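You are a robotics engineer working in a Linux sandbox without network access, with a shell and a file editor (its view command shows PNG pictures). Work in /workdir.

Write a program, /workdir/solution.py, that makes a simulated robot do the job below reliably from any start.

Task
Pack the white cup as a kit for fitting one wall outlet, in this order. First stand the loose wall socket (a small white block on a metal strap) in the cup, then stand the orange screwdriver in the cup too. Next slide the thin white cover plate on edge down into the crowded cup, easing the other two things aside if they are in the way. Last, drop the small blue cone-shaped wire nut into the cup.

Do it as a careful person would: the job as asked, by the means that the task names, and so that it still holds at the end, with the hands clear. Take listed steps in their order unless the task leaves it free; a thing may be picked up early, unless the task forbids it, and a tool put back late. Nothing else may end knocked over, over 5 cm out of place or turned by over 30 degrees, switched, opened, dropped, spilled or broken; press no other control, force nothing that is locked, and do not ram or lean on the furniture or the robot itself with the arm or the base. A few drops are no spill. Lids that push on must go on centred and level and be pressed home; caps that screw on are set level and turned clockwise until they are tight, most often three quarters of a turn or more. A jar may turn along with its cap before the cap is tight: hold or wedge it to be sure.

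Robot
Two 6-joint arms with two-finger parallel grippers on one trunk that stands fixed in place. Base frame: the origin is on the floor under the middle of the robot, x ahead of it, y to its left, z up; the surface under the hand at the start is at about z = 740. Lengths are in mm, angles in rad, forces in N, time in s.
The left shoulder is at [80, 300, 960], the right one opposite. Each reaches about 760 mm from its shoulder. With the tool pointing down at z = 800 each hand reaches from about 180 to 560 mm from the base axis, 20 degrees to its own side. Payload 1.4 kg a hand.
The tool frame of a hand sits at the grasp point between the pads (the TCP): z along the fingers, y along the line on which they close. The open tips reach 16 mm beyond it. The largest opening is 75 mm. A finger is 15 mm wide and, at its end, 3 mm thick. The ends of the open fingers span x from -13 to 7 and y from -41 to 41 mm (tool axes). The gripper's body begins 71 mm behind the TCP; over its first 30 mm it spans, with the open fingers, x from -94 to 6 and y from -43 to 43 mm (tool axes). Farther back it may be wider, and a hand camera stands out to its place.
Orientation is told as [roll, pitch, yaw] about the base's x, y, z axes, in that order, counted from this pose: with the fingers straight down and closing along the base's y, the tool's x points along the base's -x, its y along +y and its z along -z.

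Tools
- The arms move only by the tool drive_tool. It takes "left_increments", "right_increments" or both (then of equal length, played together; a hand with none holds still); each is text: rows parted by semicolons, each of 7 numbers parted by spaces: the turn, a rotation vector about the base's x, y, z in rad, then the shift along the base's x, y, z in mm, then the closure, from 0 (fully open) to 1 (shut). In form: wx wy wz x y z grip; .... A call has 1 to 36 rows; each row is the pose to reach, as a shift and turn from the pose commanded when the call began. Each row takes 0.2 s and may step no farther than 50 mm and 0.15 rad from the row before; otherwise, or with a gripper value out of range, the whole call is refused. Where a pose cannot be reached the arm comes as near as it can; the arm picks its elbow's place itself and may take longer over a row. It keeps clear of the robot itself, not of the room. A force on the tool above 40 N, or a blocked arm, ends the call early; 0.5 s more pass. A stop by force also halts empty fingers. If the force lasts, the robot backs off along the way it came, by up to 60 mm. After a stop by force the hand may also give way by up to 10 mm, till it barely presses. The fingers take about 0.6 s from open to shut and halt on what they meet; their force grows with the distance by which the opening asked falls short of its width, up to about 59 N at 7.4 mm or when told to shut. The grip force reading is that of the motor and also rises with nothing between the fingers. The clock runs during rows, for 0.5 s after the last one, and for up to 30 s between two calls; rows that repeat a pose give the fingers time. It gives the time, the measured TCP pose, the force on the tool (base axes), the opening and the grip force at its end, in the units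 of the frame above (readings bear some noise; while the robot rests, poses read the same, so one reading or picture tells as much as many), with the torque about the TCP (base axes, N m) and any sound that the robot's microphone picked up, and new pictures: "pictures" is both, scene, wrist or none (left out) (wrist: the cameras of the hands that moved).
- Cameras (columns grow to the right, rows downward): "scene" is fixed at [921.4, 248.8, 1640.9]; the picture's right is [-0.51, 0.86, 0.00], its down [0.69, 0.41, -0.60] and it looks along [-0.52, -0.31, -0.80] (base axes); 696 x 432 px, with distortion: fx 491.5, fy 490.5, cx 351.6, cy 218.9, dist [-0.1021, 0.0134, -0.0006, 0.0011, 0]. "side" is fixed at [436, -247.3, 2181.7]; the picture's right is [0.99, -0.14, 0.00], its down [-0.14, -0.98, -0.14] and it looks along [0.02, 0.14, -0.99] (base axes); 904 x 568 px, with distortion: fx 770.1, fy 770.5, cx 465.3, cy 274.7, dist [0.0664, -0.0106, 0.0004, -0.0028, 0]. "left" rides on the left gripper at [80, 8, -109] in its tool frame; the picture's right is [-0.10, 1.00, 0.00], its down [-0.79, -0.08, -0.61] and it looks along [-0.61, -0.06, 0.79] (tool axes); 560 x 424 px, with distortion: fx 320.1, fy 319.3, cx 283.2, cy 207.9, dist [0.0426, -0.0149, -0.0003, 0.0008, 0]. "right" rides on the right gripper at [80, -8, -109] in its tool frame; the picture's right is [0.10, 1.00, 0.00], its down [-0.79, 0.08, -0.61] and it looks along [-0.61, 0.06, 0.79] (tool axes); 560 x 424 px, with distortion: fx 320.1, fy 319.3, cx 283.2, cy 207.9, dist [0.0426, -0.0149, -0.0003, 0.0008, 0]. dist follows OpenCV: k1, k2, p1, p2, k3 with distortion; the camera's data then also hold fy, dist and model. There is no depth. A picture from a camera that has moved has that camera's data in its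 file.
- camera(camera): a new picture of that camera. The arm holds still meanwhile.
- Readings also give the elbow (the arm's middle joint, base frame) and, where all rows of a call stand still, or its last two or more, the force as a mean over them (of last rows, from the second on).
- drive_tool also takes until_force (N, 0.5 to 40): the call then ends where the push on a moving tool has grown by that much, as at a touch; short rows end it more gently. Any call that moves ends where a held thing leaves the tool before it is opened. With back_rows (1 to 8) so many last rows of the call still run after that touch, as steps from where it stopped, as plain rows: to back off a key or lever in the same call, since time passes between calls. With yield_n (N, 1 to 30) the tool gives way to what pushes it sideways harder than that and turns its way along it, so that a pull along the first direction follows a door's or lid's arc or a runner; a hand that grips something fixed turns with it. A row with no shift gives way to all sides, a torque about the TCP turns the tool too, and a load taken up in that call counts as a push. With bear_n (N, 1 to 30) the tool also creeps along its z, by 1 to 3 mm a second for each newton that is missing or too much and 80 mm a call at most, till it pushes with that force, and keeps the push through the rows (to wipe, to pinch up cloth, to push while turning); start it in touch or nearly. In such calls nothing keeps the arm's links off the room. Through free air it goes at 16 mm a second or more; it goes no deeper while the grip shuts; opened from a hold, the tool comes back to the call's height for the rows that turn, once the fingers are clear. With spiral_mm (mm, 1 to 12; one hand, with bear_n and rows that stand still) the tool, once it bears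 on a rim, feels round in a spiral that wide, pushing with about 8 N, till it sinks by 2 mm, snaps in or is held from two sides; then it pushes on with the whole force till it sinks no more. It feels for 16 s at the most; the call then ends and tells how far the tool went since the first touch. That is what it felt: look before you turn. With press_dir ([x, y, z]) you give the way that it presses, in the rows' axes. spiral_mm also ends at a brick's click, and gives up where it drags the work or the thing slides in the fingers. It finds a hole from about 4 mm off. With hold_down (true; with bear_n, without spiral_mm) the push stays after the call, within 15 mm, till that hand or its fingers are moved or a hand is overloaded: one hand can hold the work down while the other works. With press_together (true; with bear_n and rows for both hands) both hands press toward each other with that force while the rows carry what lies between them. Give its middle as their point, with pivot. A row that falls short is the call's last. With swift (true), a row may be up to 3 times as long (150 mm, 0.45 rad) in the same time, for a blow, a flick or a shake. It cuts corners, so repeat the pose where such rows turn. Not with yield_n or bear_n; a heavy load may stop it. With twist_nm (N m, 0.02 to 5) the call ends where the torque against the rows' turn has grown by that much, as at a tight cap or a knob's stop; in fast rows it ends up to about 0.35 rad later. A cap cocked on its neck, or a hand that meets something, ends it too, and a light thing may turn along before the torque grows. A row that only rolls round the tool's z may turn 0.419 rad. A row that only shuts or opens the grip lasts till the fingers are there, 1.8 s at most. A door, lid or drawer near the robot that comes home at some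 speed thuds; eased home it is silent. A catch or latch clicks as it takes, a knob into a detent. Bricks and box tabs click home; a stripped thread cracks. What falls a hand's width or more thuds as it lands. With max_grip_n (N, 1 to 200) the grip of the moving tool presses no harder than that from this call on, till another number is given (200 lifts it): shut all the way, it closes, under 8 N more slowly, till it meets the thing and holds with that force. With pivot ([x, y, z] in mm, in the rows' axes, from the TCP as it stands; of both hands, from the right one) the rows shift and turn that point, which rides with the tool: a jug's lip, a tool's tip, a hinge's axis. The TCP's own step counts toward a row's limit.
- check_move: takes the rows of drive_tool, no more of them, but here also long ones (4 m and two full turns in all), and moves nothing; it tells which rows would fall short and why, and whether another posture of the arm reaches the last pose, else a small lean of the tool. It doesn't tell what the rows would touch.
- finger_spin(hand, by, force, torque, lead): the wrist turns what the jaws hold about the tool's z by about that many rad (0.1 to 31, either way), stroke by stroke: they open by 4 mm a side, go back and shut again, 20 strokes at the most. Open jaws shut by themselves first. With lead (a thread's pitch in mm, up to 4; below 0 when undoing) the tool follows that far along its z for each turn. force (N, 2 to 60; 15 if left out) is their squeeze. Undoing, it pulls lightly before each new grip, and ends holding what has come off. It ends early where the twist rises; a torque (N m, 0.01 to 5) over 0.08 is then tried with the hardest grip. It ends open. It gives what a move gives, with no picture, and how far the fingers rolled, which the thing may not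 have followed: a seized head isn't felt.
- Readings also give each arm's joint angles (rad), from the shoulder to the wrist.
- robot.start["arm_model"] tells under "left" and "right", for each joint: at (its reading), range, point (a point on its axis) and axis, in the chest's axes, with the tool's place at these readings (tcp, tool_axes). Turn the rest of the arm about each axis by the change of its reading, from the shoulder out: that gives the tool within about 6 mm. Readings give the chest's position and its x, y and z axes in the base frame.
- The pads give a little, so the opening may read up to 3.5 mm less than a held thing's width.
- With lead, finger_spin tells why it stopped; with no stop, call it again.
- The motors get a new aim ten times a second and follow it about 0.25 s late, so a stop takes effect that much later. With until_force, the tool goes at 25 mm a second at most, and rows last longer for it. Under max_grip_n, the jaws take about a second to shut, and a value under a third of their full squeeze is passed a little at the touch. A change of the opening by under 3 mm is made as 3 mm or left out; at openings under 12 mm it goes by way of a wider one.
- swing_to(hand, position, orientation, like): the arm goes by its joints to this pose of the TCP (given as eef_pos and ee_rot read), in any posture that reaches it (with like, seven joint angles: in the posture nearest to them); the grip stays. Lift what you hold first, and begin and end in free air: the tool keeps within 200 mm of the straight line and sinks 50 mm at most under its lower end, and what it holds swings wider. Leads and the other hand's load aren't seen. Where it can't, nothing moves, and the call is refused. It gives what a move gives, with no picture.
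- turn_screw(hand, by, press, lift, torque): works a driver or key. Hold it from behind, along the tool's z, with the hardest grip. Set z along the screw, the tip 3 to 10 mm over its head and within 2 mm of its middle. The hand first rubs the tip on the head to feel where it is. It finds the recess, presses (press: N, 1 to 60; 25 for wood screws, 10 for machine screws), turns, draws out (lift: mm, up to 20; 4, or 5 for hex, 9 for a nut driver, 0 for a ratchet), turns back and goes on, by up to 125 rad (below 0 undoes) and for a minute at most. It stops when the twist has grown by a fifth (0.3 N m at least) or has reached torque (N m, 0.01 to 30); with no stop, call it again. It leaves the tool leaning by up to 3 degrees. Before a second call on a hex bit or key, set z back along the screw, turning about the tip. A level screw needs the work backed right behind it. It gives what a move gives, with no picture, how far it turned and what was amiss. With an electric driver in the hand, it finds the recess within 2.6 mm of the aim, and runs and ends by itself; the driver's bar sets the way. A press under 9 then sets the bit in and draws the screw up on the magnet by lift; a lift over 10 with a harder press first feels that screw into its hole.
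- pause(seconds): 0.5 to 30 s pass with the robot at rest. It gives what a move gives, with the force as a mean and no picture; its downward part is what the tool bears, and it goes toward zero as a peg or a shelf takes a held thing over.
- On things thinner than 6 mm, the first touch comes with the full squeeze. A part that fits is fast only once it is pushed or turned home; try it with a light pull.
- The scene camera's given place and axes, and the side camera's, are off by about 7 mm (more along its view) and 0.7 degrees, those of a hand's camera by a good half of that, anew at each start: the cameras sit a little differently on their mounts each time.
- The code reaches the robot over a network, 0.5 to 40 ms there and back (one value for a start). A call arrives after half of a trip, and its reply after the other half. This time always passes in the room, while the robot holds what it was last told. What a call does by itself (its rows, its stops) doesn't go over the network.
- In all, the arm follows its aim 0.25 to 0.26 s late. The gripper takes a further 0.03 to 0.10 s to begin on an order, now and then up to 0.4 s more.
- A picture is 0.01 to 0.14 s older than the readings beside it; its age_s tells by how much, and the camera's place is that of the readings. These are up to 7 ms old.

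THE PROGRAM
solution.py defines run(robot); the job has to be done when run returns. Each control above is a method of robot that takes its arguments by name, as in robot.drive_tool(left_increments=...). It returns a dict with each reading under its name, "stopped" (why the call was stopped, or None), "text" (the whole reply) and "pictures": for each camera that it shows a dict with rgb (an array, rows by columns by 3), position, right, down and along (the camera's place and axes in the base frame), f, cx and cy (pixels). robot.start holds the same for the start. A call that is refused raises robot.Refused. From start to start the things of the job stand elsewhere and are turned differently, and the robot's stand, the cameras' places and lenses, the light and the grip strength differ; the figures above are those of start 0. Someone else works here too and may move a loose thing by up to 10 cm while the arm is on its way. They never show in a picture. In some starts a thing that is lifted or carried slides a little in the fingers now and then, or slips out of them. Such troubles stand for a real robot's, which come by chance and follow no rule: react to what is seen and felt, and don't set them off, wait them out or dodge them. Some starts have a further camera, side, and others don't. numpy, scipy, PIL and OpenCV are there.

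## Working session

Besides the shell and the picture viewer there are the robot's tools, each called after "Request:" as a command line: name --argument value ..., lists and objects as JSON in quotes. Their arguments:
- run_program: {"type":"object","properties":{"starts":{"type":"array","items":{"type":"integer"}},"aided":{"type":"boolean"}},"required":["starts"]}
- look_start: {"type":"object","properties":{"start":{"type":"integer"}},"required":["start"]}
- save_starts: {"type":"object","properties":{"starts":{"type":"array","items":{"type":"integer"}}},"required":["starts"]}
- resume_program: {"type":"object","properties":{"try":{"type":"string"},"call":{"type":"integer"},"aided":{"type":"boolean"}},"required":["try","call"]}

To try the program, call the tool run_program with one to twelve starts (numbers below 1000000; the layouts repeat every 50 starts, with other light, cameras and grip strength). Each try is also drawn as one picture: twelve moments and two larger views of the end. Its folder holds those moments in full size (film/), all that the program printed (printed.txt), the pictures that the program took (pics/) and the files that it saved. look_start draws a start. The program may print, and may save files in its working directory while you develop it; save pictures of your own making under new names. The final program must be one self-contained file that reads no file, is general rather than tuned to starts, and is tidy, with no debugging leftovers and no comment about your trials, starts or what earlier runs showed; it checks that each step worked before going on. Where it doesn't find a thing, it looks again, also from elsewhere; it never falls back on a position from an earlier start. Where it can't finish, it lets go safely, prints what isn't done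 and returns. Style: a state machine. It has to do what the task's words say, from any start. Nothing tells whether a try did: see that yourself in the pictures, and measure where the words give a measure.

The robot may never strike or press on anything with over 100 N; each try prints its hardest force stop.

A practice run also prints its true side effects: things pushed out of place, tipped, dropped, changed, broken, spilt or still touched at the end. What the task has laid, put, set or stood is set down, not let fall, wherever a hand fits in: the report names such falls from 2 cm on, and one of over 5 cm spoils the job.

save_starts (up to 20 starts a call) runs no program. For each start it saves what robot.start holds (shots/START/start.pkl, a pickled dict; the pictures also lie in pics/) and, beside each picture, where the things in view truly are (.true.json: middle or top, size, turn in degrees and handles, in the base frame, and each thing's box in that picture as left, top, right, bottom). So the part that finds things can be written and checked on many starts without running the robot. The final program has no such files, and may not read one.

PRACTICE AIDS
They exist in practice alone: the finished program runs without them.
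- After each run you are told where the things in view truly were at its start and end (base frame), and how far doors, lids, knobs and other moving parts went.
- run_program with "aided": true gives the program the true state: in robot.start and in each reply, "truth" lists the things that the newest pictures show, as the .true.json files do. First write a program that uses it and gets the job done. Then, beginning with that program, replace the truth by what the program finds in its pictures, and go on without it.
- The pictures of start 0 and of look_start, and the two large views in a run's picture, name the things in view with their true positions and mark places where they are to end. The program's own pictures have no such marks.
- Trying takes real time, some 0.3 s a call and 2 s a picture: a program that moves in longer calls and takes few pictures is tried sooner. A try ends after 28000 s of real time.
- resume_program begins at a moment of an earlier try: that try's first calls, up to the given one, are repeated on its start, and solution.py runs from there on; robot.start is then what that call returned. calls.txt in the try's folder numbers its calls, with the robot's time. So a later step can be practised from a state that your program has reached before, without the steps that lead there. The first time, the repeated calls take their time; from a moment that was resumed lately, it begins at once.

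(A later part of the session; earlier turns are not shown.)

```bash
cd /workdir; ls; ls dev dev/src; wc -l dev/src/*.py; ls runs | tail -12
```

```text
dev
pics
runs
shots
solution.py
start0
dev:
__pycache__
back.py
build.py
col.py
cups.py
ed.py
edge0.py
fing.pkl
fingfit.py
held.pkl
kin1.py
kin2.py
kin3.py
kin4.py
kinobs.pkl
lay.py
lib.py
m1.png
m2.png
m_cup.png
m_plate.png
m_socket.png
mk.py
mont.py
objfit.py
objfit2.py
ov.py
pl.pkl
plan0.py
rect.py
rl.py
seq.py
show.py
slips.py
smoke.py
sol.py
src
src_015
src_016
src_023
src_025
src_027
src_028
summ.py
t_a.py
t_a2.py
t_aim.py
t_b.py
t_body.py
t_cl.py
t_cup.py
t_drv.py
t_drv2.py
t_find.py
t_fric.py
t_ho.py
t_ih.py
t_kf.py
t_kp.py
t_mv.py
t_mv2.py
t_n.py
t_nf.py
t_nut.py
t_pl.py
t_plan.py
t_post.py
t_prof.py
t_r.py
t_r2.py
t_r3.py
t_r4.py
t_sp.py
t_w.py
t_w2.py
t_w3.py
t_zone.py
tr.sh
truths.py
v1.py
v2.py
v3.py
verify.py
viz.py
x1.py
x2.py
x3.py
x4.py
x5.py
x6.py
x7.py
x8.py
x_common.py

dev/src:
01_geometry.py
02_shapes.py
03_vision.py
04_bench.py
05_hand.py
06_plan.py
07_job.py
  209 dev/src/01_geometry.py
  224 dev/src/02_shapes.py
  433 dev/src/03_vision.py
   99 dev/src/04_bench.py
  183 dev/src/05_hand.py
  299 dev/src/06_plan.py
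  646 dev/src/07_job.py
 2093 total
028_start27
028_start28
028_start29
028_start30
029_start28
030_start35
031_start31
031_start32
031_start34
031_start36
031_start38
031_start39
```

```bash
cd /workdir; cat dev/src/05_hand.py dev/src/06_plan.py
```

```text
# --------------------------------------------------------------------------------------- hands

FULL_OPENING = 75.0
FRICTION = np.array([0.14, 0.64, 0.28, 0.18, 0.13, 0.15]) * DEG    # how far a joint trails its aim
AIM_RANGE = (JOINT_RANGE[:, 0] + [0.01, 0.01, FOREARM_BEND + 0.06, 0.01, 0.01, 0.01],
             JOINT_RANGE[:, 1] - 0.01)
MAX_SAG = np.array([0.4, 0.8, 0.8, 2.2, 0.6, 0.8]) * DEG


class Load:
    """A thing in a hand, with its pose in the tool's axes and its width between the fingers."""

    def __init__(self, name, pose, width=0.0):
        self.name, self.pose, self.width = name, pose, width

    def corners(self):
        length, width, top = SHAPES[self.name].half
        if self.name == 'screwdriver':
            slices = [(-102, 14, 14), (-50, 17, 17), (5, 13, 13), (55, 3, 3), (102, 3, 3)]
        else:
            slices = [(x * length, width, top / 2) for x in (-1, 0, 1)]
        return self.pose @ [[x, a * y, b * z] for x, y, z in slices for a in (-1, 1) for b in (-1, 1)]


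class Hand:
    """One arm. Its methods take and give true poses, by way of the errors found so far."""

    def __init__(self, robot, side, bench):
        self.robot, self.side, self.bench = robot, side, bench
        self.take_readings(robot.start)
        self.aim = self.read            # the pose last commanded, as the readings would give it
        self.astray = False             # whether that is only a guess, after a call was cut short
        self.way = np.zeros(6)          # which way each joint last turned
        self.sag = np.zeros(6)          # how far each joint gives under the load
        self.closure = 0.0
        self.load = None
        self.trail = []                 # where its straight moves began, since it last travelled
        self.picture = robot.start['pictures'][side]
        self.given_mount = self.read.inverse() @ camera_pose(self.picture)
        self.mount, self.mount_errors = self.given_mount, []
        self.refine_mount(self.picture)

    def take_readings(self, reply):
        roll, pitch, yaw = reply[self.side + '_ee_rot']
        self.read = Pose(reply[self.side + '_eef_pos'],
                         about_z(yaw) @ about_y(pitch) @ about_x(roll) @ FINGERS_DOWN)
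        self.opening = reply[self.side + '_opening']

    @property
    def pose(self):
        return self.bench.true_pose(self.side, self.read)

    @property
    def joints(self):
        return inverse(self.side, self.read)[0]

    def margin(self, pose):
        return self.bench.joints_for(self.side, pose)[1]

    # --- seeing

    def refine_mount(self, picture):
        """Find how the camera truly sits from where it sees the open fingers."""
        view, fingers = View(picture, self.mount), finger_outline(self.opening)
        guess = Pose()
        if len(self.mount_errors) < 3:
            guess = slide(view, lambda eye: fingers, [guess], 11, 10)
        seen = fit(view, lambda eye: fingers, guess, (6, 6, 6, 0.2, 0.2, 0.2))
        if seen.score > 0.65:
            self.mount_errors.append(self.given_mount.twist_to(seen.pose.inverse() @ self.mount))
            self.mount = self.given_mount.twisted(np.median(self.mount_errors, axis=0))

    def shade(self, camera, tool, load=True):
        """Leave out of a picture what the gripper and its load hide."""
        for hull in gripper_hulls(self.opening):
            camera.blind(tool @ hull)
        if load and self.load:
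            camera.blind(tool @ self.load.corners())
        return camera

    def shoot(self):
        self.picture = self.robot.camera(camera=self.side)['pictures'][self.side]
        self.read = camera_pose(self.picture) @ self.given_mount.inverse()
        if self.opening > 50 and not self.load and len(self.mount_errors) < 7:
            self.refine_mount(self.picture)

    def view(self):
        """The last picture, placed in the room."""
        return self.shade(View(self.picture, self.pose @ self.mount), self.pose)

    def own_view(self):
        """The last picture, placed in the tool's axes."""
        return self.shade(View(self.picture, self.mount, FAINT_NEAR), Pose(), load=False)

    # --- moving

    def drive(self, aims, **options):
        """Command these aims, in as many rows as they need."""
        rows = [self.aim]
        for aim in aims:
            rows += line(rows[-1], aim, 45.0, 0.14)
        for first in range(1, len(rows), 36):
            twists = [self.aim.twist_to(row) for row in rows[first:first + 36]]
            text = '; '.join(' '.join('%.4f' % v for v in (*t[3:], *t[:3], self.closure))
                             for t in twists)
            reply = self.robot.drive_tool(**{self.side + '_increments': text}, **options)
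            self.take_readings(reply)
            fell_short = 'out of reach' in reply['text']
            self.aim = self.aim.twisted(twists[-1])
            if fell_short or reply['stopped']:
                self.aim, self.astray = self.read, True
            if self.load and (self.opening < self.load.width / 2
                              or 'left the tool' in (reply['stopped'] or '')):
                load, self.load = self.load, None
                self.bench.put(load.name, self.pose @ load.pose, 60.0)
                raise Trouble(f'the {load.name} slipped out of the {self.side} hand')
            if reply['stopped']:
                raise Trouble(f'the {self.side} arm was stopped: {reply["stopped"]}')
            if fell_short:
                raise Unreachable(f'the {self.side} arm fell short of a pose')

    def swing(self, pose):
        """Go by the joints to a pose in free air, whatever was commanded before."""
        joints = self.bench.joints_for(self.side, pose)[0]
        aim = forward(self.side, joints)[0]
        axes = aim.R @ FINGERS_DOWN
        angles = [math.atan2(axes[2, 1], axes[2, 2]), -math.asin(axes[2, 0]), bearing(axes[:, 0])]
        reply = self.robot.swing_to(hand=self.side, position=aim.p.tolist(), orientation=angles,
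                                    like=np.insert(joints, 2, 0).tolist())
        self.take_readings(reply)
        self.aim, self.astray = (self.read, True) if reply['stopped'] else (aim, False)

    def follow(self, poses):
        """Pass through poses, a row each, aiming past each by the joints' friction."""
        at, aims = self.joints, []
        for pose in poses:
            goal = self.bench.joints_for(self.side, pose)[0]
            turning = np.abs(goal - at) > 0.06 * DEG
            self.way = np.where(turning, np.sign(goal - at), self.way)
            at = np.where(turning, goal, at)
            aim = np.clip(goal + self.sag + self.way * FRICTION, *AIM_RANGE)
            aims.append(forward(self.side, aim)[0])
        self.drive(aims)

    def move(self, *poses, step=15.0):
        """Go through poses in straight lines."""
        path = [self.pose]
        self.trail.append(self.pose)
        for pose in poses:
            path += line(path[-1], pose, step, step / 200)
        self.follow(path[1:])

    def settle(self, pose, tolerance=1.0, step=15.0):
        """Go to a pose in free air, and lead the aim until the soft joints have come to it."""
        self.move(pose, step=step)
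        for _ in range(4):
            miss = self.pose.twist_to(pose)
            if max(norm(miss[:3]), 80 * norm(miss[3:])) <= tolerance:
                return
            error = self.bench.joints_for(self.side, pose)[0] - self.joints
            self.sag += error * np.where(error * self.way > 0, 0.9, 0.4)
            self.sag = np.clip(self.sag, -MAX_SAG, MAX_SAG)
            self.follow([pose])

    def relax(self):
        """Stop pressing on whatever the hand has met."""
        self.way = np.zeros(6)
        self.drive([forward(self.side, self.joints + self.sag)[0]])

    def grip(self, force):
        self.closure = 1.0
        self.drive([self.aim] * 6, max_grip_n=force)

    def loosen_grip(self):
        """Take the squeeze off, so that the load is let go without a jolt."""
        self.drive([self.aim] * 2, max_grip_n=2)

    def open(self, opening=FULL_OPENING):
        self.load, self.closure = None, 1 - opening / FULL_OPENING
        self.drive([self.aim] * 4)
        self.sag = np.zeros(6)


# ------------------------------------------------------------------------------------ planning

MIN_MARGIN = 0.04       # least distance of a joint from its limit
LOW_CLUTTER = 34.0      # how high unseen things on the table are taken to stand
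LIFT = UP * 60


GRIPPER_BODY = np.vstack([lattice((-94, -69, -44, -19, 6), (-43, -15, 15, 43), (-71, -101)),
                          lattice((-76, -44, -12), (-30, 30), (-130, -165)),
                          lattice((-140, -108), (-30, 0, 30), (-135, -195)),
                          lattice((67, 93), (-21, 21), (-105, -135)),
                          lattice((10, 38), (0,), (-118,))])
FINGER = np.array([[7, 0, 16], [-4, 0, 16], [7, 3, 14], [-4, 3, 14], [7.5, 4, 0], [-13, 3, 2],
                   [8, 6, -14], [-28, 5, -15], [8, 14, -35], [-46, 8, -35], [8, 23, -56],
                   [-30, 23, -56], [-60, 23, -56], [-90, 23, -56], [-90, 0, -56], [-66, 0, -45]])


def finger_points(opening):
    return np.vstack([FINGER * [1, s, 1] + [0, s * opening / 2, 0] for s in (1, -1)])


class Block:
    """An upright obstacle whose footprint is a rectangle with a border."""

    def __init__(self, pose, length, width, border, top, sureness=1):
        self.pose, self.half, self.border, self.top = pose, np.array([length, width]), border, top
        self.sureness = sureness    # a gap to something whose place is well known counts for more

    def gap(self, points):
        local = np.abs((points - self.pose.p) @ self.pose.R[:, :2]) - self.half
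        level = np.linalg.norm(np.maximum(local, 0), axis=-1) + np.minimum(local.max(-1), 0)
        return np.maximum(level - self.border, points[..., 2] - self.top).min() * self.sureness


CHEST = Block(Pose([0, 0, 0]), 168, 420, 0, 935, sureness=3)


def thing_block(form, pose):
    length, width, top = SHAPES[form].half
    if length == width:
        return Block(pose, 0, 0, length, TABLE + top)
    return Block(pose, length, width, 0, TABLE + top)


def gap(blocks, points):
    return min(block.gap(points) for block in blocks)


def hand_gap(blocks, pose, opening, load=None):
    """How far a gripper and its load are from the obstacles and, near enough, from the table."""
    points = np.vstack([GRIPPER_BODY, finger_points(opening)] + ([load.corners()] if load else []))
    points = pose @ points
    return min(gap(blocks, points), points[:, 2].min() - TABLE - LOW_CLUTTER)


def joint_path(side, stops):
    """Poses along even sweeps of the joints from each stop to the next."""
    joints = [inverse(side, stop)[0] for stop in stops]
    path = []
    for a, b in zip(joints, joints[1:]):
        count = max(2, math.ceil(max(np.abs(b - a) / [0.05, 0.06, 0.08, 0.11, 0.11, 0.12])))
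        path += [forward(side, a + (b - a) * k / count)[0] for k in (*range(1, count + 1), count)]
    return path


def perch(side, point):
    """A high, half-folded pose that faces a point."""
    yaw = outward(side, point)
    return Pose(shoulder(side) + heading(yaw) * 400 + UP * 135, tool_axes(yaw, 40 * DEG))


def route(hand, goal, blocks):
    """The plainest path to a goal that keeps clear of the obstacles, or else the clearest."""
    start, side = hand.pose, hand.side

    def clearance(pose):
        return hand_gap(blocks, pose, hand.opening, hand.load)

    def raised(pose):
        back = -heading(outward(side, pose.p))
        return [[]] + [[pose + shift] for shift in (UP * 60, UP * 40 + back * 70, UP * 130,
                                                    UP * 130 + back * 90)
                       if hand.margin(pose + shift) > 0]

    ways = [first + last for first in raised(start) for last in raised(goal)]
    ways.sort(key=len)
    ways += [way[:1] + [perch(side, start.p), perch(side, goal.p)] + way[1:] for way in ways]
    wanted = min(25.0, clearance(start) - 3, clearance(goal) - 3)
    best = None
    for way in ways:
        path = joint_path(side, [start] + way + [goal])
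        least = min(clearance(pose) for pose in path)
        if least >= wanted:
            return path
        if best is None or least > best[0]:
            best = least, path
    return best[1]


def viewpoints(hand, points, blocks, distance, slopes, azimuths=None):
    """Tool poses from which a hand's camera sees these points, the best first."""
    camera = hand.shade(Camera(hand.picture, hand.mount), Pose())
    target, side, now = points.mean(0), hand.side, hand.joints
    if azimuths is None:
        azimuths = outward(side, target) + np.array([0, -25, 25, -50, 50]) * DEG
    ranked = []
    for (rank, azimuth), slope, pitch, yaw, scale in itertools.product(
            enumerate(azimuths), slopes, range(-40, 70, 10), (-28, 0, 28), (1.0, 1.15, 1.35)):
        if not 35 <= slope + pitch <= 95:
            continue
        eye = target + distance * scale * (UP * math.sin(slope * DEG)
                                           - heading(azimuth) * math.cos(slope * DEG))
        axes = tool_axes(azimuth + yaw * DEG, pitch * DEG)
        pose = Pose(eye - axes @ hand.mount.p, axes)
        local = pose.inverse() @ points
        share = camera.shows(local).mean()
        if share > 0.5:
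            joints, margin = inverse(side, pose)
            if margin > 0.06:
                off_middle = norm(camera.project(local.mean(0)) - camera.middle + [0, 70]) / 300
                ranked.append((3 * share - scale - 0.3 * off_middle - 0.25 * norm(joints - now)
                               - 0.06 * rank, pose))
    for _, pose in sorted(ranked, key=lambda item: -item[0]):
        if hand.margin(pose) > MIN_MARGIN and hand_gap(blocks, pose, hand.opening, hand.load) > 25:
            yield pose


def resting_pose(side):
    """Folded up over the table's edge, where the arm hides nothing from the fixed cameras."""
    yaw = 15 * DEG * SIDES[side]
    return Pose(shoulder(side) + heading(yaw) * 250 + UP * 85, tool_axes(yaw, 25 * DEG))


class Grip:
    """How a thing is taken from the table.

    Places are the fingertips' along its x, and tips is their height. Slants are the degrees from x
    to the fingers. Each grasp may also be turned half round a pivot on x. A thing that has fallen
    over is rolled onward by so many degrees before it is let go.
    """

    def __init__(self, form, places, slants, tips, opening, width, force, slack=4.5, pivot=None,
                 roll=0):
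        self.form, self.opening, self.force, self.roll = form, opening, force, roll * DEG
        self.widths = width - slack, width + slack      # what the shut fingers may read
        self.bulk = np.vstack([GRIPPER_BODY, finger_points(opening), finger_points(width)])
        self.grasps = []    # the tool's poses in the thing's axes, the best first
        for along, slant in itertools.product(places, np.array(slants) * DEG):
            depth = 16 * math.sin(slant) + max(13 * math.cos(slant), -7 * math.cos(slant))
            grasp = Pose([along - 16 * math.cos(slant), 0, TABLE + tips + depth - SHAPES[form].height],
                         about_y(slant - math.pi / 2) @ np.diag([1.0, -1.0, -1.0]))
            self.grasps.append(grasp)
            if pivot is not None:
                self.grasps.append(grasp.turned_about(heading(0) * pivot, HALF_TURN.R))

    def holds(self, hand):
        return self.widths[0] < hand.opening < self.widths[1]

    def narrowed(self, worth):
        """This grip with just the grasps that are worth 1 or more, or else with the best one."""
        grip = copy.copy(self)
        grip.grasps = [g for g in self.grasps if worth(g) >= 1] or [max(self.grasps, key=worth)]
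        return grip

    def release(self, spot, grasp):
        """The thing's pose when it is let go on a spot."""
        if not self.roll:
            return spot
        pose = spot @ Pose(R=about_x(self.roll))
        return pose + UP * (TABLE - (pose @ grasp @ self.bulk)[:, 2].min())


NUT_SLANTS = [125, 115, 105, 95, 85, 75]
PACKING_GRIPS = {grip.form: grip for grip in (
    Grip('socket', [-45.5], [62, 65, 58, 68, 71], tips=6, opening=45, width=17.5, force=30),
    Grip('screwdriver', [-59], [76, 72, 80, 84], tips=2.5, opening=56, width=32, force=45),
    Grip('plate', [-48], [66, 70, 62, 74], tips=0, opening=75, width=69.5, force=30),
    Grip('nut', [0], NUT_SLANTS, tips=2, opening=40, width=17, force=20, slack=11),
    Grip('nut on its side', [0], NUT_SLANTS, tips=-1, opening=40, width=16, force=20, slack=11))}
SHIFTING_GRIPS = {grip.form: grip for grip in (
    Grip('socket', [0], [90, 100, 80, 110, 70, 120, 130], tips=3, opening=60, width=33, force=35),
    Grip('socket on its side', [-24], [90, 80, 100, 70, 60],
         tips=12, opening=42, width=23, force=35, pivot=0, roll=58),
    Grip('socket face down', [-24], [90, 80, 100, 70, 60],
         tips=9, opening=50, width=34, force=35, roll=74),
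    Grip('screwdriver', [-7], [90, 100, 80, 110, 120],
         tips=2.5, opening=48, width=25, force=45, pivot=-7),
    Grip('plate', [0, 42, -42], [90, 100, 80, 110, 120], tips=0, opening=75, width=69.5, force=30),
    PACKING_GRIPS['nut'], PACKING_GRIPS['nut on its side'])}


def straddle(tool, finger, out, up):
    """A grasp rolled about one fingertip so that the other is raised, then shifted out and up."""
    across = finger * tool.R[:, 1]
    tip = tool @ [0, finger * FULL_OPENING / 2, 16]
    return tool.turned_about(tip, turn(np.cross(UP, across) * 9 * DEG)) + (across * out + UP * up)


def straddle_ease(side, tool, finger, grip, blocks):
    pose = straddle(tool, finger, 6, 0)
    return min(inverse(side, pose)[1] / 0.12, gap(blocks, pose @ grip.bulk) / 15)


def ways_round(form, pose):
    """The poses in which a resting thing looks the same."""
    if form == 'nut':
        return [Pose(pose.p, about_z(yaw * DEG)) for yaw in range(0, 360, 15)]
    return [pose] if SHAPES[form].repeat > math.pi else [pose, pose @ HALF_TURN]


def ease(side, tool, grip, blocks):
    """How easily a hand gets down to a grasp: 1 with room to spare, 0 at the limit."""
    worth = min(1.0, inverse(side, tool)[1] / 0.14)
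    if worth > 0:
        worth = min(worth, gap(blocks, tool @ grip.bulk) / 22, inverse(side, tool + LIFT)[1] / 0.14)
    if worth > 0 and grip.form == 'plate':
        worth = min(worth, max(straddle_ease(side, tool, finger, grip, blocks) for finger in (1, -1)))
    return worth


class Pick:
    """A hand, a grip, and the tool's pose in the axes of the thing turned one way round."""

    def __init__(self, side, grip, thing, grasp, worth):
        self.side, self.grip, self.thing, self.grasp, self.worth = side, grip, thing, grasp, worth


def picks(sides, grip, pose, blocks):
    """The ways to pick a thing up, the best first."""
    found = []
    for side, thing, (rank, grasp) in itertools.product(sides, ways_round(grip.form, pose),
                                                        enumerate(grip.grasps)):
        tool = thing @ grasp
        worth = ease(side, tool, grip, blocks)
        if worth > 0:
            worth -= 0.15 * rank / len(grip.grasps) + 0.02 * abs(inverse(side, tool)[0][5])
            found.append(Pick(side, grip, thing, grasp, worth))
    return sorted(found, key=lambda pick: -pick.worth)


def footprint(form, pose):
    length, width, _ = SHAPES[form].half
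    return pose @ lattice(np.linspace(-length, length, 7), (-width, 0, width), (0,)) * [1, 1, 0]


def room(form, spot, blocks, near_edge):
    """How well a spot on the table takes a thing: 1 with room to spare, 0 at the limit."""
    points = footprint(form, spot)
    return min(gap(blocks, points) / 35, (points[:, 0].min() - near_edge + 6) / 8)


def plan_shift(grip, final, pose, blocks, near_edge):
    """A pick, and a free spot to put the thing down on from which the final grip can take it."""
    form, best = final.form, (0.0, None, None)
    holds = picks(SIDES, grip, pose, blocks)[:10]
    places = lattice(near_edge + np.arange(45, 180, 25), np.arange(-20, 460, 30),
                     (SHAPES[form].height,))
    for place in sorted(places, key=lambda place: norm(place - pose.p)):
        far = norm(place - pose.p) / 2000
        if not holds or min(1 - far, holds[0].worth) <= best[0]:
            break
        for yaw in np.arange(75, 286, 15) * DEG:
            spot = Pose(place, about_z(outward('left', place) + yaw))
            worth = min(ease('left', spot @ final.grasps[0], final, blocks),
                        room(form, spot, blocks, near_edge)) - far
            for hold, end in itertools.product(holds if worth > best[0] else (),
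                                               ways_round(form, spot)):
                end = grip.release(end, hold.grasp)
                both = min(worth, hold.worth, ease(hold.side, end @ hold.grasp, grip, blocks))
                if both > best[0]:
                    best = both, hold, end
    return best


def plan_put_down(hand, blocks, near_edge):
    """The nearest free spot on which a hand can put its load down."""
    load, height = hand.load, SHAPES[hand.load.name].height
    places = lattice(near_edge + np.arange(45, 180, 25), np.arange(-300, 460, 30), (height,))
    for place in sorted(places, key=lambda place: norm(place - hand.pose.p)):
        for yaw, flip in itertools.product(np.arange(0, 360, 20) * DEG, (0, math.pi)):
            spot = Pose(place, about_z(yaw) @ about_x(flip))
            tool = spot @ load.pose.inverse()
            if (tool.R[2, 2] < 0 and room(load.name, spot, blocks, near_edge) > 0.7
                    and ease(hand.side, tool, SHIFTING_GRIPS['plate'], blocks) > 0.5):
                return spot
    return None


def meeting(load, grasp):
    """A pose between the arms where the left hand can take a load over from the right hand."""
    def reach(thing):
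        return min(inverse('right', thing @ load.pose.inverse())[1],
                   *(inverse('left', thing @ grasp @ Pose([0, 0, -back]))[1] for back in (0, 70)))

    return max((Pose([x, 0, 1010], about_z(yaw * DEG) @ about_y(tip * DEG) @ about_x(math.pi / 2))
                for x in (380, 400, 420) for tip in range(0, 181, 15) for yaw in (-15, 0, 15)),
               key=reach)
```

```bash
cd /workdir; sed -n 1,330p dev/src/07_job.py
```

```text
# ----------------------------------------------------------------------------------------- job

ORDER = ('socket', 'screwdriver', 'plate', 'nut')
PATIENCE = 18           # how many setbacks the job may have
MAX_STEPS = 300
BACK = Pose([0, 0, -70])

# Places of a thing's foot in the cup's axes, with y toward the side that the screwdriver's handle
# is to lean to, and the least and most lean toward x that a thing has on its way in.
HOVER = {'socket': (3, 0, 128), 'screwdriver': (-18, 0, 128), 'plate': (-24, 0, 128),
         'nut': (-12, -14, 145)}
LEANS = {'socket': (1, 4), 'screwdriver': (-1, 9), 'plate': (-4, 2)}
HANDLE_BEARING = 72 * DEG


class Job:
    """The state machine. Each state is a method that returns the next state."""

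    def __init__(self, robot):
        self.robot, self.bench = robot, Bench()
        self.hands = {side: Hand(robot, side, self.bench) for side in SIDES}
        self.left, self.right = self.hands['left'], self.hands['right']
        self.todo = list(ORDER)
        self.setbacks = 0
        self.hints = {}             # where the fixed cameras last showed each thing, best first
        self.near_edge = BENCH[1, 0]    # the table reaches at least this far toward the robot
        self.facing = 0.0           # the heading of the cup's x
        self.side = 1               # 1 if the cup's y is to the left, -1 if to the right
        self.packed = {}            # how the things stand in the cup, in its axes
        self.cup_is_fresh = False   # whether it was found anew since the load was taken
        self.pick = self.spot = None
        self.misses = 0             # how often in a row the fingers have closed amiss

    def run(self):
        state = self.begin
        for _ in range(MAX_STEPS):
            try:
                state = state()
            except (Trouble, self.robot.Refused) as trouble:
                print('Setback:', trouble)
                self.setbacks += getattr(trouble, 'weight', 1)
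                state = self.recover if self.setbacks <= PATIENCE else None
            if not state:
                break
        self.finish()

    @property
    def name(self):
        return self.todo[0]

    # --- getting about

    def blocks(self, but=None):
        """The obstacles, leaving one thing out."""
        blocks = [CHEST] + [thing_block(self.bench.forms[name], self.bench.pose(name))
                            for name in self.bench.known if name != but]
        for name, pose in self.bench.clutter.items():
            blocks += [Block(pose, *part[:3], TABLE + part[3]) for part in CLUTTER[name].bulk]
        if 'screwdriver' in self.packed:
            neck, butt = self.cup_frame() @ self.packed['screwdriver'] @ [[-5, 0, 0], [-102, 0, 0]]
            blocks.append(Block(Pose((neck + butt) / 2, about_z(bearing(butt - neck))),
                                norm((butt - neck)[:2]) / 2, 0, 18, butt[2] + 8))
        return blocks

    def travel(self, hand, goal, blocks=()):
        hand.trail = []
        hand.follow(route(hand, goal, self.blocks() + list(blocks)))

    def rest(self, hand, blocks=()):
        if norm(hand.pose.p - resting_pose(hand.side).p) > 25:
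            self.travel(hand, resting_pose(hand.side), blocks)

    def alone(self, hand):
        """Clear the other arm out of a hand's way."""
        self.rest(self.right if hand is self.left else self.left)
        return hand

    # --- finding things

    def sightings(self, view, name, window=BENCH, expected=None):
        """What a picture shows of a thing, the best first. After a setback it may have fallen over."""
        forms = FORMS[name] if self.setbacks and name == self.name else FORMS[name][:1]
        believed = self.bench.forms[name]
        found = [seen for form in forms
                 for seen in find(view, form, window, expected if form == believed else None)]
        return sorted(found, key=lambda seen: -seen.score - 0.05 * (seen.form == believed))

    def survey(self):
        """Look at the whole bench with the fixed cameras."""
        held = [hand.load.name for hand in self.hands.values() if hand.load]
        sightings = {name: [] for name in ['cup'] + self.todo if name not in held}
        for hand in self.hands.values():
            self.rest(hand)
        for camera in sorted(set(self.robot.start['pictures']) - set(SIDES)):
            picture = self.robot.camera(camera=camera)['pictures'][camera]
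            view = View(picture, camera_pose(picture))
            for name, found in sightings.items():
                for seen in self.sightings(view, name):
                    seen.pose.p = view.on_level(view.project(seen.pose.p), SHAPES[seen.form].height)
                    found.append(seen)
            for name in set(CLUTTER) - set(self.bench.clutter):
                self.note_clutter(view, name)
        for name, found in sightings.items():
            hints = self.hints[name] = []
            for seen in sorted(found, key=lambda seen: -seen.score):
                if (seen.score > SHAPES[seen.form].proof - 0.08
                        and all(norm(seen.pose.p - other.pose.p) > 60 for other in hints)):
                    hints.append(seen)
            if hints and (name not in self.bench.known
                          or norm(hints[0].pose.p - self.bench.pose(name).p) > 45):
                self.believe(name, hints[0])

    def believe(self, name, hint):
        self.bench.put(name, hint.pose, form=hint.form)

    def note_clutter(self, view, name):
        seen = find_clutter(view, name)
        if seen:
            self.bench.clutter[name] = seen.pose

    def sight(self, hand, name, radius, hidden=lambda view: view):
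        """Find a thing in a hand's last picture, within a radius of where it is thought to be."""
        view, expected = hidden(hand.view()), self.bench.pose(name)
        if name != 'cup' and self.name != ORDER[0]:
            view.blind(self.cup_frame() @ MOUTH)
        window = np.array([expected.p[:2] - radius, expected.p[:2] + radius])
        for seen in self.sightings(view, name, window, expected)[:2]:
            from_tool = hand.pose.inverse() @ seen.pose
            proof = SHAPES[seen.form].proof - 0.1 * (norm(seen.pose.p - expected.p) < 15)
            if seen.score > proof and self.bench.observe(name, seen, hand.side, hand.read):
                if name != 'cup':
                    self.near_edge = min(self.near_edge,
                                         footprint(seen.form, self.bench.pose(name))[:, 0].min())
                return hand.pose @ from_tool
        return None

    def look(self, hand, name, radius=140):
        """Take a picture and find a thing in it, and also whatever else it shows well."""
        hand.shoot()
        seen = self.sight(hand, name, radius)
        if seen:
            view = hand.view()
            for other in sorted(self.bench.known - {name}):
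                if view.shows(self.extent(other)).mean() > 0.85:
                    self.sight(hand, other, 40)
            for other in CLUTTER:
                self.note_clutter(view, other)
        return seen is not None

    def extent(self, name, border=0):
        """Points that a picture should show of a thing."""
        length, width, _ = SHAPES[name].half + border
        points = lattice((-length, 0, length), (-width, 0, width), (0,))
        if name == 'cup':
            points = np.vstack([CUP_RIM[40::4, :3], lattice((-30, 30), (-30, 30), (-60,))])
        return self.bench.pose(name) @ points

    def visit(self, hand, name):
        """Look for a thing where it is thought to be, from up to two places."""
        slopes = (30, 40, 50, 60) if name == 'cup' else (40, 50, 60, 72, 85)
        tried = []
        for pose in viewpoints(hand, self.extent(name, 35), self.blocks(), 225, slopes):
            if all(norm(pose.p - other.p) > 70 for other in tried):
                self.travel(hand, pose)
                if self.look(hand, name):
                    return True
                tried.append(pose)
            if len(tried) == 2:
                break
        return False

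    def looker(self, name):
        far_right = self.bench.pose(name).p[1] < (0 if name == 'screwdriver' else -130)
        return self.alone(self.right if far_right and name != 'cup' else self.left)

    def sweep(self, name):
        """Search the bench with the hands' cameras, part by part."""
        for x, y in ((440, 100), (440, 380), (600, 240), (440, -200), (560, -50)):
            hand = self.alone(self.left if y > 0 else self.right)
            part = lattice((-100, 0, 100), (-130, 0, 130), (0,)) + [x, y, TABLE]
            for pose in itertools.islice(viewpoints(hand, part, self.blocks(), 330, (45, 60)), 1):
                self.travel(hand, pose)
                hand.shoot()
                for seen in self.sightings(hand.view(), name)[:1]:
                    if seen.score > SHAPES[seen.form].proof - 0.08:
                        yield seen

    def seek(self, name):
        """Get a close sighting: where the thing was, where the fixed cameras hint, or anywhere."""
        if name in self.bench.known and self.visit(self.looker(name), name):
            return
        self.survey()
        for hint in itertools.chain(self.hints[name][:3], self.sweep(name)):
            self.believe(name, hint)
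            if self.visit(self.looker(name), name):
                return
        self.bench.known.discard(name)
        raise Missing(f'the {name} was not found')

    def left_arm(self):
        """The room that the left arm takes up."""
        tool = self.left.pose.p
        return Block(Pose((tool + shoulder('left')) / 2, about_z(outward('left', tool))),
                     norm((tool - shoulder('left'))[:2]) / 2, 0, 70, 1400)

    def take_post(self):
        """Bring the right hand's camera to where it sees the cup and the room over it from the side."""
        frame, arm = self.cup_frame(), self.left_arm()
        points = frame @ np.vstack([lattice((-40, 40), (-40, 40), (0, 106)),
                                    lattice((-15,), (-30, 30), (150, 190, 235))])
        self.right.closure = 0.0
        for pose in viewpoints(self.right, points, self.blocks() + [arm], 260, (15, 25),
                               self.facing + np.array([60, 65, 55, 50, 70, 45, 40, 80]) * DEG):
            self.travel(self.right, pose, [arm])
            return

    def cup_view(self, hand, cup):
        """A hand's last picture in the cup's axes, given where that picture shows the cup."""
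        tool = self.cup_frame().inverse() @ (hand.pose - (cup.p - self.bench.pose('cup').p))
        return hand.shade(View(hand.picture, tool @ hand.mount), tool)

    def watch(self):
        """With the right hand's camera, find the cup, and how the left hand's load stands to it."""
        left, right, load = self.left, self.right, self.left.load
        right.shoot()
        cup = self.sight(right, 'cup', 130, lambda view: left.shade(view, left.pose))
        if cup and load and load.name != 'nut':
            tool = self.cup_frame().inverse() @ left.pose
            view = left.shade(self.cup_view(right, cup), tool, load=False)
            seen = find_held(view, load.name, tool, load.pose)
            self.trace('watch', left, seen, tool)
            if seen.score > 0.22:
                load.pose = tool.inverse() @ seen.pose
        return cup is not None

    def trace(self, *args):
        pass

    # --- states: fetching

    def begin(self):
        self.survey()
        for name in self.bench.known - {'cup'}:
            self.near_edge = min(self.near_edge,
                                 footprint(name, self.bench.pose(name))[:, 0].min() + 20)
        return self.find_cup

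    def find_cup(self):
        """Find the cup with the left hand, and let the right hand's camera learn where that is."""
        self.seek('cup')
        if self.name == ORDER[0]:
            self.facing = outward('left', self.bench.pose('cup').p)
            self.side = max((1, -1), key=self.room_for_handle)
        self.take_post()
        self.watch()
        return self.inspect if self.name in self.packed else self.locate

    def follow_cup(self):
        """Find the cup again without the left hand's camera, which its load blinds."""
        before = self.bench.pose('cup').p
        self.survey()
        for hint in self.hints['cup'][:2]:
            unmoved = norm(hint.pose.p - before) < 30
            self.bench.put('cup', Pose(before) if unmoved else hint.pose, 4.0 if unmoved else 20.0)
            self.take_post()
            if self.watch() or unmoved:
                self.cup_is_fresh = True
                return self.carry
        self.bench.put('cup', Pose(before))
        raise Missing('the cup was not found')

    def room_for_handle(self, side):
        """How far the screwdriver's handle would be from the things that are picked up after it."""
        handle = self.cup_frame() @ (80 * heading(side * HANDLE_BEARING))
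        return min([150] + [norm(self.bench.pose(name).p - handle)
                            for name in self.bench.known & {'plate', 'nut'}])

    def packing_grip(self):
        """The grip for the next thing, with the slants at which the arm can put it in the cup."""
        name, frame = self.name, self.cup_frame()

        def reach(grasp):
            return min(inverse('left', frame @ stood(name, UP * z, (lean, 0)) @ grasp)[1]
                       for z in (0, 150) for lean in LEANS[name]) / MIN_MARGIN

        if name == 'nut':
            return PACKING_GRIPS[self.bench.forms[name]]
        return PACKING_GRIPS[name].narrowed(reach)

    def locate(self):
        self.cup_is_fresh = False
        self.seek(self.name)
        return self.choose

    def choose(self):
        """Take the thing for packing if the left hand can; else hand it over or shift it first."""
        name, form = self.name, self.bench.forms[self.name]
        grip, pose, blocks = self.packing_grip(), self.bench.pose(name), self.blocks(but=name)
        options = []
        if grip.form == form:
            options += [(pick.worth + 0.4, pick, None)
                        for pick in picks(['left'], grip, pose, blocks)[:1]]
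        if name == 'screwdriver':
            options += [(pick.worth + 0.3, pick, None)
                        for pick in picks(['right'], SHIFTING_GRIPS[form], pose, blocks)[:1]]
        if not any(worth > 0.95 for worth, _, _ in options):
            options.append(plan_shift(SHIFTING_GRIPS[form], grip, pose, blocks, self.near_edge))
        worth, self.pick, self.spot = max(options, key=lambda option: option[0])
        self.trace('choose', worth)
        if not self.pick:
            raise Trouble(f'no hand can get at the {name}')
        return self.approach

    def thing(self):
        """The thing's pose as last seen, turned the way round that the pick has it."""
        return min(ways_round(self.pick.grip.form, self.bench.pose(self.name)),
                   key=lambda pose: norm(self.pick.thing.twist_to(pose)[3:]))

    def as_planned(self, shift, angle):
        """Whether the thing, as last seen, lies within so much of how the pick has it."""
        moved = self.pick.thing.twist_to(self.thing())
        return (self.bench.forms[self.name] == self.pick.grip.form
                and norm(moved[:3]) < shift and norm(moved[3:]) < angle)

    def approach(self):
        """Bring the open fingers over the thing, making sure that it is still there."""
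        hand, name = self.alone(self.hands[self.pick.side]), self.name
        hand.closure = 1 - self.pick.grip.opening / FULL_OPENING
```

```bash
cd /workdir; sed -n 331,650p dev/src/07_job.py
```

```text
        self.travel(hand, self.thing() @ self.pick.grasp + LIFT)
        if not self.look(hand, name):
            raise Trouble(f'the {name} is not where it was')
        return self.grasp if self.as_planned(12, 8 * DEG) else self.choose

    def line_up(self, hand, height):
        """Hover over the grasp, and give the thing's pose as the hand's camera sees it from there."""
        hand.settle(self.thing() @ self.pick.grasp + UP * height, 2.0, step=10)
        hand.shoot()
        seen = self.sight(hand, self.name, 20)
        thing = self.thing()
        if not seen or not self.as_planned(25, 20 * DEG):
            hand.move(hand.pose + LIFT)
            raise Trouble(f'the {self.name} is not where it was')
        if self.name == 'nut':
            return thing
        twists = [thing.twist_to(pose) for pose in ways_round(self.pick.grip.form, seen)]
        return thing.twisted(min(twists, key=lambda twist: norm(twist[3:])) * [1, 1, 0.6, 0.4, 0.4, 1])

    def span_plate(self, hand, tool):
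        """Get the fingers down on both sides of the plate: one slides up to its edge, then the other.

        If the first one sticks on the table, it is tried a little higher.
        """
        finger = max((1, -1), key=lambda finger: straddle_ease(
            hand.side, tool, finger, self.pick.grip, self.blocks(but='plate')))
        across = finger * tool.R[:, 1]
        for height in (0, 2, 4):
            hand.settle(straddle(tool, finger, 6, 10), 2.0, step=5)
            hand.move(straddle(tool, finger, 6, height), step=3)
            for out in (-5, -8, -11):
                hand.move(straddle(tool, finger, out, height - 0.5), step=3)
                self.trace('at grasp', hand, straddle(tool, finger, 0, 0))
                if (hand.pose.p - straddle(tool, finger, -0.5, 0).p) @ across < 0:
                    hand.move(*(tool + across * out + UP * up for up in (1, -4)), step=3)
                    return
        hand.move(tool + LIFT)
        raise Trouble('the fingers did not get round the plate')

    def grasp(self):
        hand, name, grip = self.hands[self.pick.side], self.name, self.pick.grip
        thing = self.line_up(hand, 20 if name == 'plate' else 32)
        tool = thing @ self.pick.grasp - UP * (0, 1.5, 3, -1.5)[self.misses % 4]
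        self.bench.loosen(name, 15.0)
        if name == 'plate':
            self.span_plate(hand, tool)
        else:
            hand.settle(tool + UP * 10, 1.2, step=8)
            hand.move(tool, step=4)
        self.trace('at grasp', hand, tool)
        hand.grip(grip.force)
        self.trace('gripped', hand)
        self.misses = 0 if grip.holds(hand) else self.misses + 1
        if self.misses:
            hand.open(grip.opening)
            hand.move(tool + LIFT)
            raise Trouble(f'the fingers did not close on the {name} as they should')
        held = hand.pose.inverse() @ thing
        held.p[1] = 0
        hand.load = Load(name, held, hand.opening)
        self.bench.known.discard(name)
        hand.move(tool + UP * 25, tool + LIFT)
        if self.spot:
            return self.shift
        return self.carry if hand is self.left else self.hand_over

    def put_down(self, hand, spot, opening):
        name, tool = hand.load.name, spot @ hand.load.pose.inverse()
        self.travel(hand, tool + LIFT)
        hand.settle(tool + UP * 14, 2.0)
        hand.move(tool - UP * 3, step=4)
        hand.relax()
        self.trace('shifted', hand, tool)
        hand.open(opening)
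        self.bench.put(name, spot, 8.0)
        clear = tool @ Pose([0, 0, -26])
        hand.move(clear, clear + UP * 36)

    def shift(self):
        """Put the thing down again, where and as the left hand can take it for packing."""
        self.put_down(self.hands[self.pick.side], self.spot, self.pick.grip.opening)
        return self.locate if self.pick.grip.roll else self.choose

    def hand_over(self):
        """Pass the screwdriver from the right hand to the left, which takes it from behind."""
        left, right, grip = self.left, self.right, self.packing_grip()
        grasp = Pose(R=about_x(math.pi)) @ Pose([-62, 0, -4], grip.grasps[0].R)
        thing = meeting(right.load, grasp)
        self.travel(right, thing @ right.load.pose.inverse())
        thing = right.pose @ right.load.pose
        left.closure = 0.0
        self.travel(left, thing @ grasp @ Pose([30, 0, -70]),
                    [Block(Pose(thing.p - [0, 100, 0]), 110, 100, 15, 1200)])
        for stand_off, aside in (([30, 0, -70], 16), ([8, 0, -36], 6)):
            left.settle(thing @ grasp @ Pose(stand_off), 3.0)
            left.shoot()
            seen = find_in_fingers(left.own_view(), 'screwdriver', left.pose.inverse() @ thing, aside)
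            self.trace('meet', left, seen, left.pose.inverse() @ thing)
            if seen.score > 0.3:
                thing = left.pose @ seen.pose
        left.settle(thing @ grasp, 1.5, step=8)
        left.grip(grip.force)
        self.trace('gripped', left)
        if not grip.holds(left):
            left.open()
            left.move(left.pose @ BACK)
            raise Trouble('the left hand missed the screwdriver')
        left.load = Load('screwdriver', grasp.inverse() @ Pose(R=about_x(math.pi)), left.opening)
        right.open(60)
        right.move(right.pose @ BACK)
        self.rest(right, [Block(Pose(thing.p + [0, 100, 0]), 110, 100, 15, 1200)])
        return self.carry

    # --- states: packing

    def cup_frame(self):
        return Pose([*self.bench.pose('cup').p[:2], FLOOR], about_z(self.facing))

    def standing(self, foot, lean=(0, 0)):
        """The left tool's pose that stands its load on a place in the cup, leaning by degrees."""
        load, frame = self.left.load, self.cup_frame()
        foot = np.array(foot) * [1, self.side, 1]

        def tool(extra):
            if load.name == 'nut':
                axes = tool_axes(self.facing, (62 - extra) * DEG)
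                return Pose(frame @ foot - axes @ load.pose.p, axes)
            return (frame @ stood(load.name, foot, (lean[0] + extra, lean[1] * self.side))
                    @ load.pose.inverse())

        return max((tool(extra) for extra in sorted(range(-10, 11), key=abs)),
                   key=lambda pose: min(self.left.margin(pose), 0.02))

    def carry(self):
        """Bring the load over the cup, coming from the side that is free."""
        hand, place = self.alone(self.left), np.array(HOVER[self.name])
        self.travel(hand, self.standing(place + [-30, 0, 22]))
        hand.settle(self.standing(place + [0, 0, 6]), 3.0, step=10)
        return self.align

    def align(self):
        """Check from the side that the load is over the cup, and put that right."""
        cup = self.bench.pose('cup').p
        self.bench.loosen('cup', 4.0)
        self.take_post()
        if not self.watch() and not self.cup_is_fresh:
            return self.follow_cup
        if norm(self.bench.pose('cup').p - cup) > 15:
            return self.carry
        self.rest(self.right, [self.left_arm()])
        self.left.settle(self.standing(HOVER[self.name]), 1.2)
        self.trace('hover', self.left)
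        return {'socket': self.stand_socket, 'screwdriver': self.stand_screwdriver,
                'plate': self.slide_plate, 'nut': self.drop_nut}[self.name]

    def foot(self):
        """Where in the cup the foot of the left hand's load is."""
        load = self.left.load
        place = self.cup_frame().inverse() @ (self.left.pose @ load.pose @ FOOT[load.name])
        return place * [1, self.side, 1]

    def lower(self, *stages, step=4, slack=12):
        """Move the load through stages (foot, lean), and tell whether it came down so far."""
        self.left.move(*(self.standing(*stage) for stage in stages), step=step)
        self.trace('h%d' % stages[-1][0][2], self.left)
        return self.foot()[2] < max(stages[-1][0][2], 0) + slack

    def let_go(self, opening, *way_out):
        """Open the left hand, and leave by shifts given as (back along the fingers, up)."""
        hand, load = self.left, self.left.load
        self.trace('down', hand)
        hand.loosen_grip()
        self.packed[load.name] = self.cup_frame().inverse() @ hand.pose @ load.pose
        hand.open(opening)
        pose = hand.pose
        hand.move(*(pose @ Pose([0, 0, -back]) + UP * up for back, up in way_out), step=10)
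        return self.inspect

    def stand_socket(self):
        """Stand the socket nearly upright against the far wall, for its foot slides if it leans."""
        slant = math.degrees(math.acos(self.left.load.pose.R[2, 0]))
        lean = min(max(3, slant - 68), 8)
        wall = 17 - 1.5 * lean
        self.left.move(self.standing((3, -1, 80), (1, 0)), step=10)
        self.left.settle(self.standing((wall - 4, -2, 16), (lean, 0)), 1.5, step=10)
        self.trace('h16', self.left)
        if not self.lower(*(((wall + 2, -2, z), (lean, 0)) for z in (9, -3)), step=3):
            raise Blocked('the socket did not reach the floor of the cup')
        return self.let_go(30, (10, 22), (60, 50))

    def stand_screwdriver(self):
        """Stand the screwdriver across the cup, in front of the socket, with its neck on the rim."""
        way = heading(HANDLE_BEARING)
        self.left.move(self.standing((-14, 0, 50)), step=12)
        self.left.settle(self.standing(-24 * way + UP * 14, 24 * way), 2.0, step=8)
        self.trace('h14', self.left)
        if not self.lower((-29 * way + UP * 7, 27 * way), (-30 * way - UP * 1, 27.5 * way), step=3):
            raise Blocked('the screwdriver did not reach the floor of the cup')
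        self.left.relax()
        return self.let_go(FULL_OPENING, (40, 0), (80, 10))

    def slide_plate(self):
        """Put the plate in corner first, and slide it down till the fingers are on the rim."""
        self.left.settle(self.standing((-22, 3, 119), (0, -10)), 1.2)
        self.left.settle(self.standing((-9, 3, 119), (0, -10)), 1.2, step=5)
        self.trace('h119', self.left)
        for stages in ((((-9, 3, 103), (0, -10)),),
                       (((-9, -3, 103), (0, -10)), ((-9, -3, 93), (0, -9)), ((-9, 0, 75), (0, 0))),
                       (((-8, 0, 48), (-1, 0)),), (((-6, 0, 25), (-2, 0)),)):
            if not self.lower(*stages, slack=8):
                return self.ease_aside
        if not self.lower(((-4, 0, 14), (-2, 0)), ((-4, 0, 3), (-2, 0)), step=3, slack=13):
            return self.ease_aside
        self.left.relax()
        return self.let_go(FULL_OPENING, (20, 4), (70, 25))

    def ease_aside(self):
        """Ease what stops the plate toward the far wall, and draw the plate out to try again."""
        foot = self.foot() * [1, 0, 1]
        self.left.move(*(self.standing(foot + shift) for shift in ([0, 0, 4], [8, 0, 8], [0, 0, 12])),
                       step=3)
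        raise Blocked('something was in the way of the plate')

    def drop_nut(self):
        """Drop the nut before the plate, or behind it if the plate leans on the near rim."""
        top = self.packed['plate'] @ [-57, 0, 0]
        self.left.settle(self.standing((-25, -4, 123) if top[0] > -11 else (2, -21, 123)), 1.5, step=8)
        return self.let_go(34, (15, 15), (70, 30))

    def inspect(self):
        """Make sure that the cup still stands, and that the thing is in it and not beside it."""
        hand, name = self.left, self.name
        hand.closure = 0.0
        self.bench.loosen('cup', 10.0)
        if not self.visit(self.alone(hand), 'cup'):
            self.seek('cup')
        view = self.cup_view(hand, self.sight(hand, 'cup', 20) or self.bench.pose('cup'))
        seen = find_in_cup(view, name) if name != 'nut' else None
        self.trace('inspect', hand, seen)
        if seen and seen.score > 0.3:
            self.packed[name] = seen.pose
        elif self.lies_by_cup(name) or name not in self.packed:
            self.packed.pop(name, None)
            return self.locate
        self.bench.known.discard(name)
        self.todo.pop(0)
        return self.locate if self.todo else None

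    def lies_by_cup(self, name):
        self.survey()
        for hint in self.hints[name][:2]:
            if norm((hint.pose.p - self.cup_frame().p)[:2]) < 250:
                self.believe(name, hint)
                if self.visit(self.looker(name), name):
                    return True
        return False

    # --- states: setbacks

    def free(self, hand):
        """Take a hand out from among the things: with a load the way that it came, else backward."""
        if hand.closure == 1 and not hand.load:
            hand.open(min(FULL_OPENING, hand.opening + 12))
        way, backward = [], [hand.pose @ Pose([0, 0, -back]) + UP * back / 4 for back in (30, 60, 90)]
        for pose in [hand.pose] + (hand.trail[::-1] if hand.load else backward):
            way.append(pose)
            if hand_gap(self.blocks(), pose, hand.opening, hand.load) > 12:
                break
        if way[1:]:
            hand.move(*way[1:], step=8)

    def fold(self, hand):
        """Bring an arm to rest, and put its aim right if that has gone astray."""
        self.free(hand)
        with contextlib.suppress(Unreachable):
            self.rest(hand)
        if hand.astray:
            hand.swing(resting_pose(hand.side))

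    def recover(self):
        """Get the hands clear, and take the step up again from what they hold."""
        left, right = self.left, self.right
        lost_at_cup = (self.name in self.bench.known and 'cup' in self.bench.known and norm(
            (self.bench.pose(self.name).p - self.cup_frame().p)[:2]) < 60)
        if left.load and right.load:
            right.open()
        if norm(left.pose.p - right.pose.p) < 130:
            empty = right if left.load else left
            empty.open()
            empty.move(empty.pose @ BACK)
        self.fold(right)
        self.fold(left)
        if left.load or right.load:
            self.bench.loosen('cup', 10.0)
            return self.shift if self.spot else self.carry if left.load else self.hand_over
        if 'cup' not in self.bench.known:
            return self.find_cup
        return self.inspect if lost_at_cup or self.name in self.packed else self.locate

    def finish(self):
        """Put down what is still held, fold the arms away, and tell what is not done."""
        for hand in self.hands.values():
            try:
                if self.todo:
                    self.free(hand)
                spot = hand.load and plan_put_down(hand, self.blocks(), self.near_edge)
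                if spot:
                    self.put_down(hand, spot, min(FULL_OPENING, hand.load.width + 24))
                self.rest(hand)
            except (Trouble, self.robot.Refused) as trouble:
                print('Setback:', trouble)
        print('Not in the cup: ' + ', '.join(self.todo) if self.todo else 'The cup is packed.')


def run(robot):
    Job(robot).run()
```

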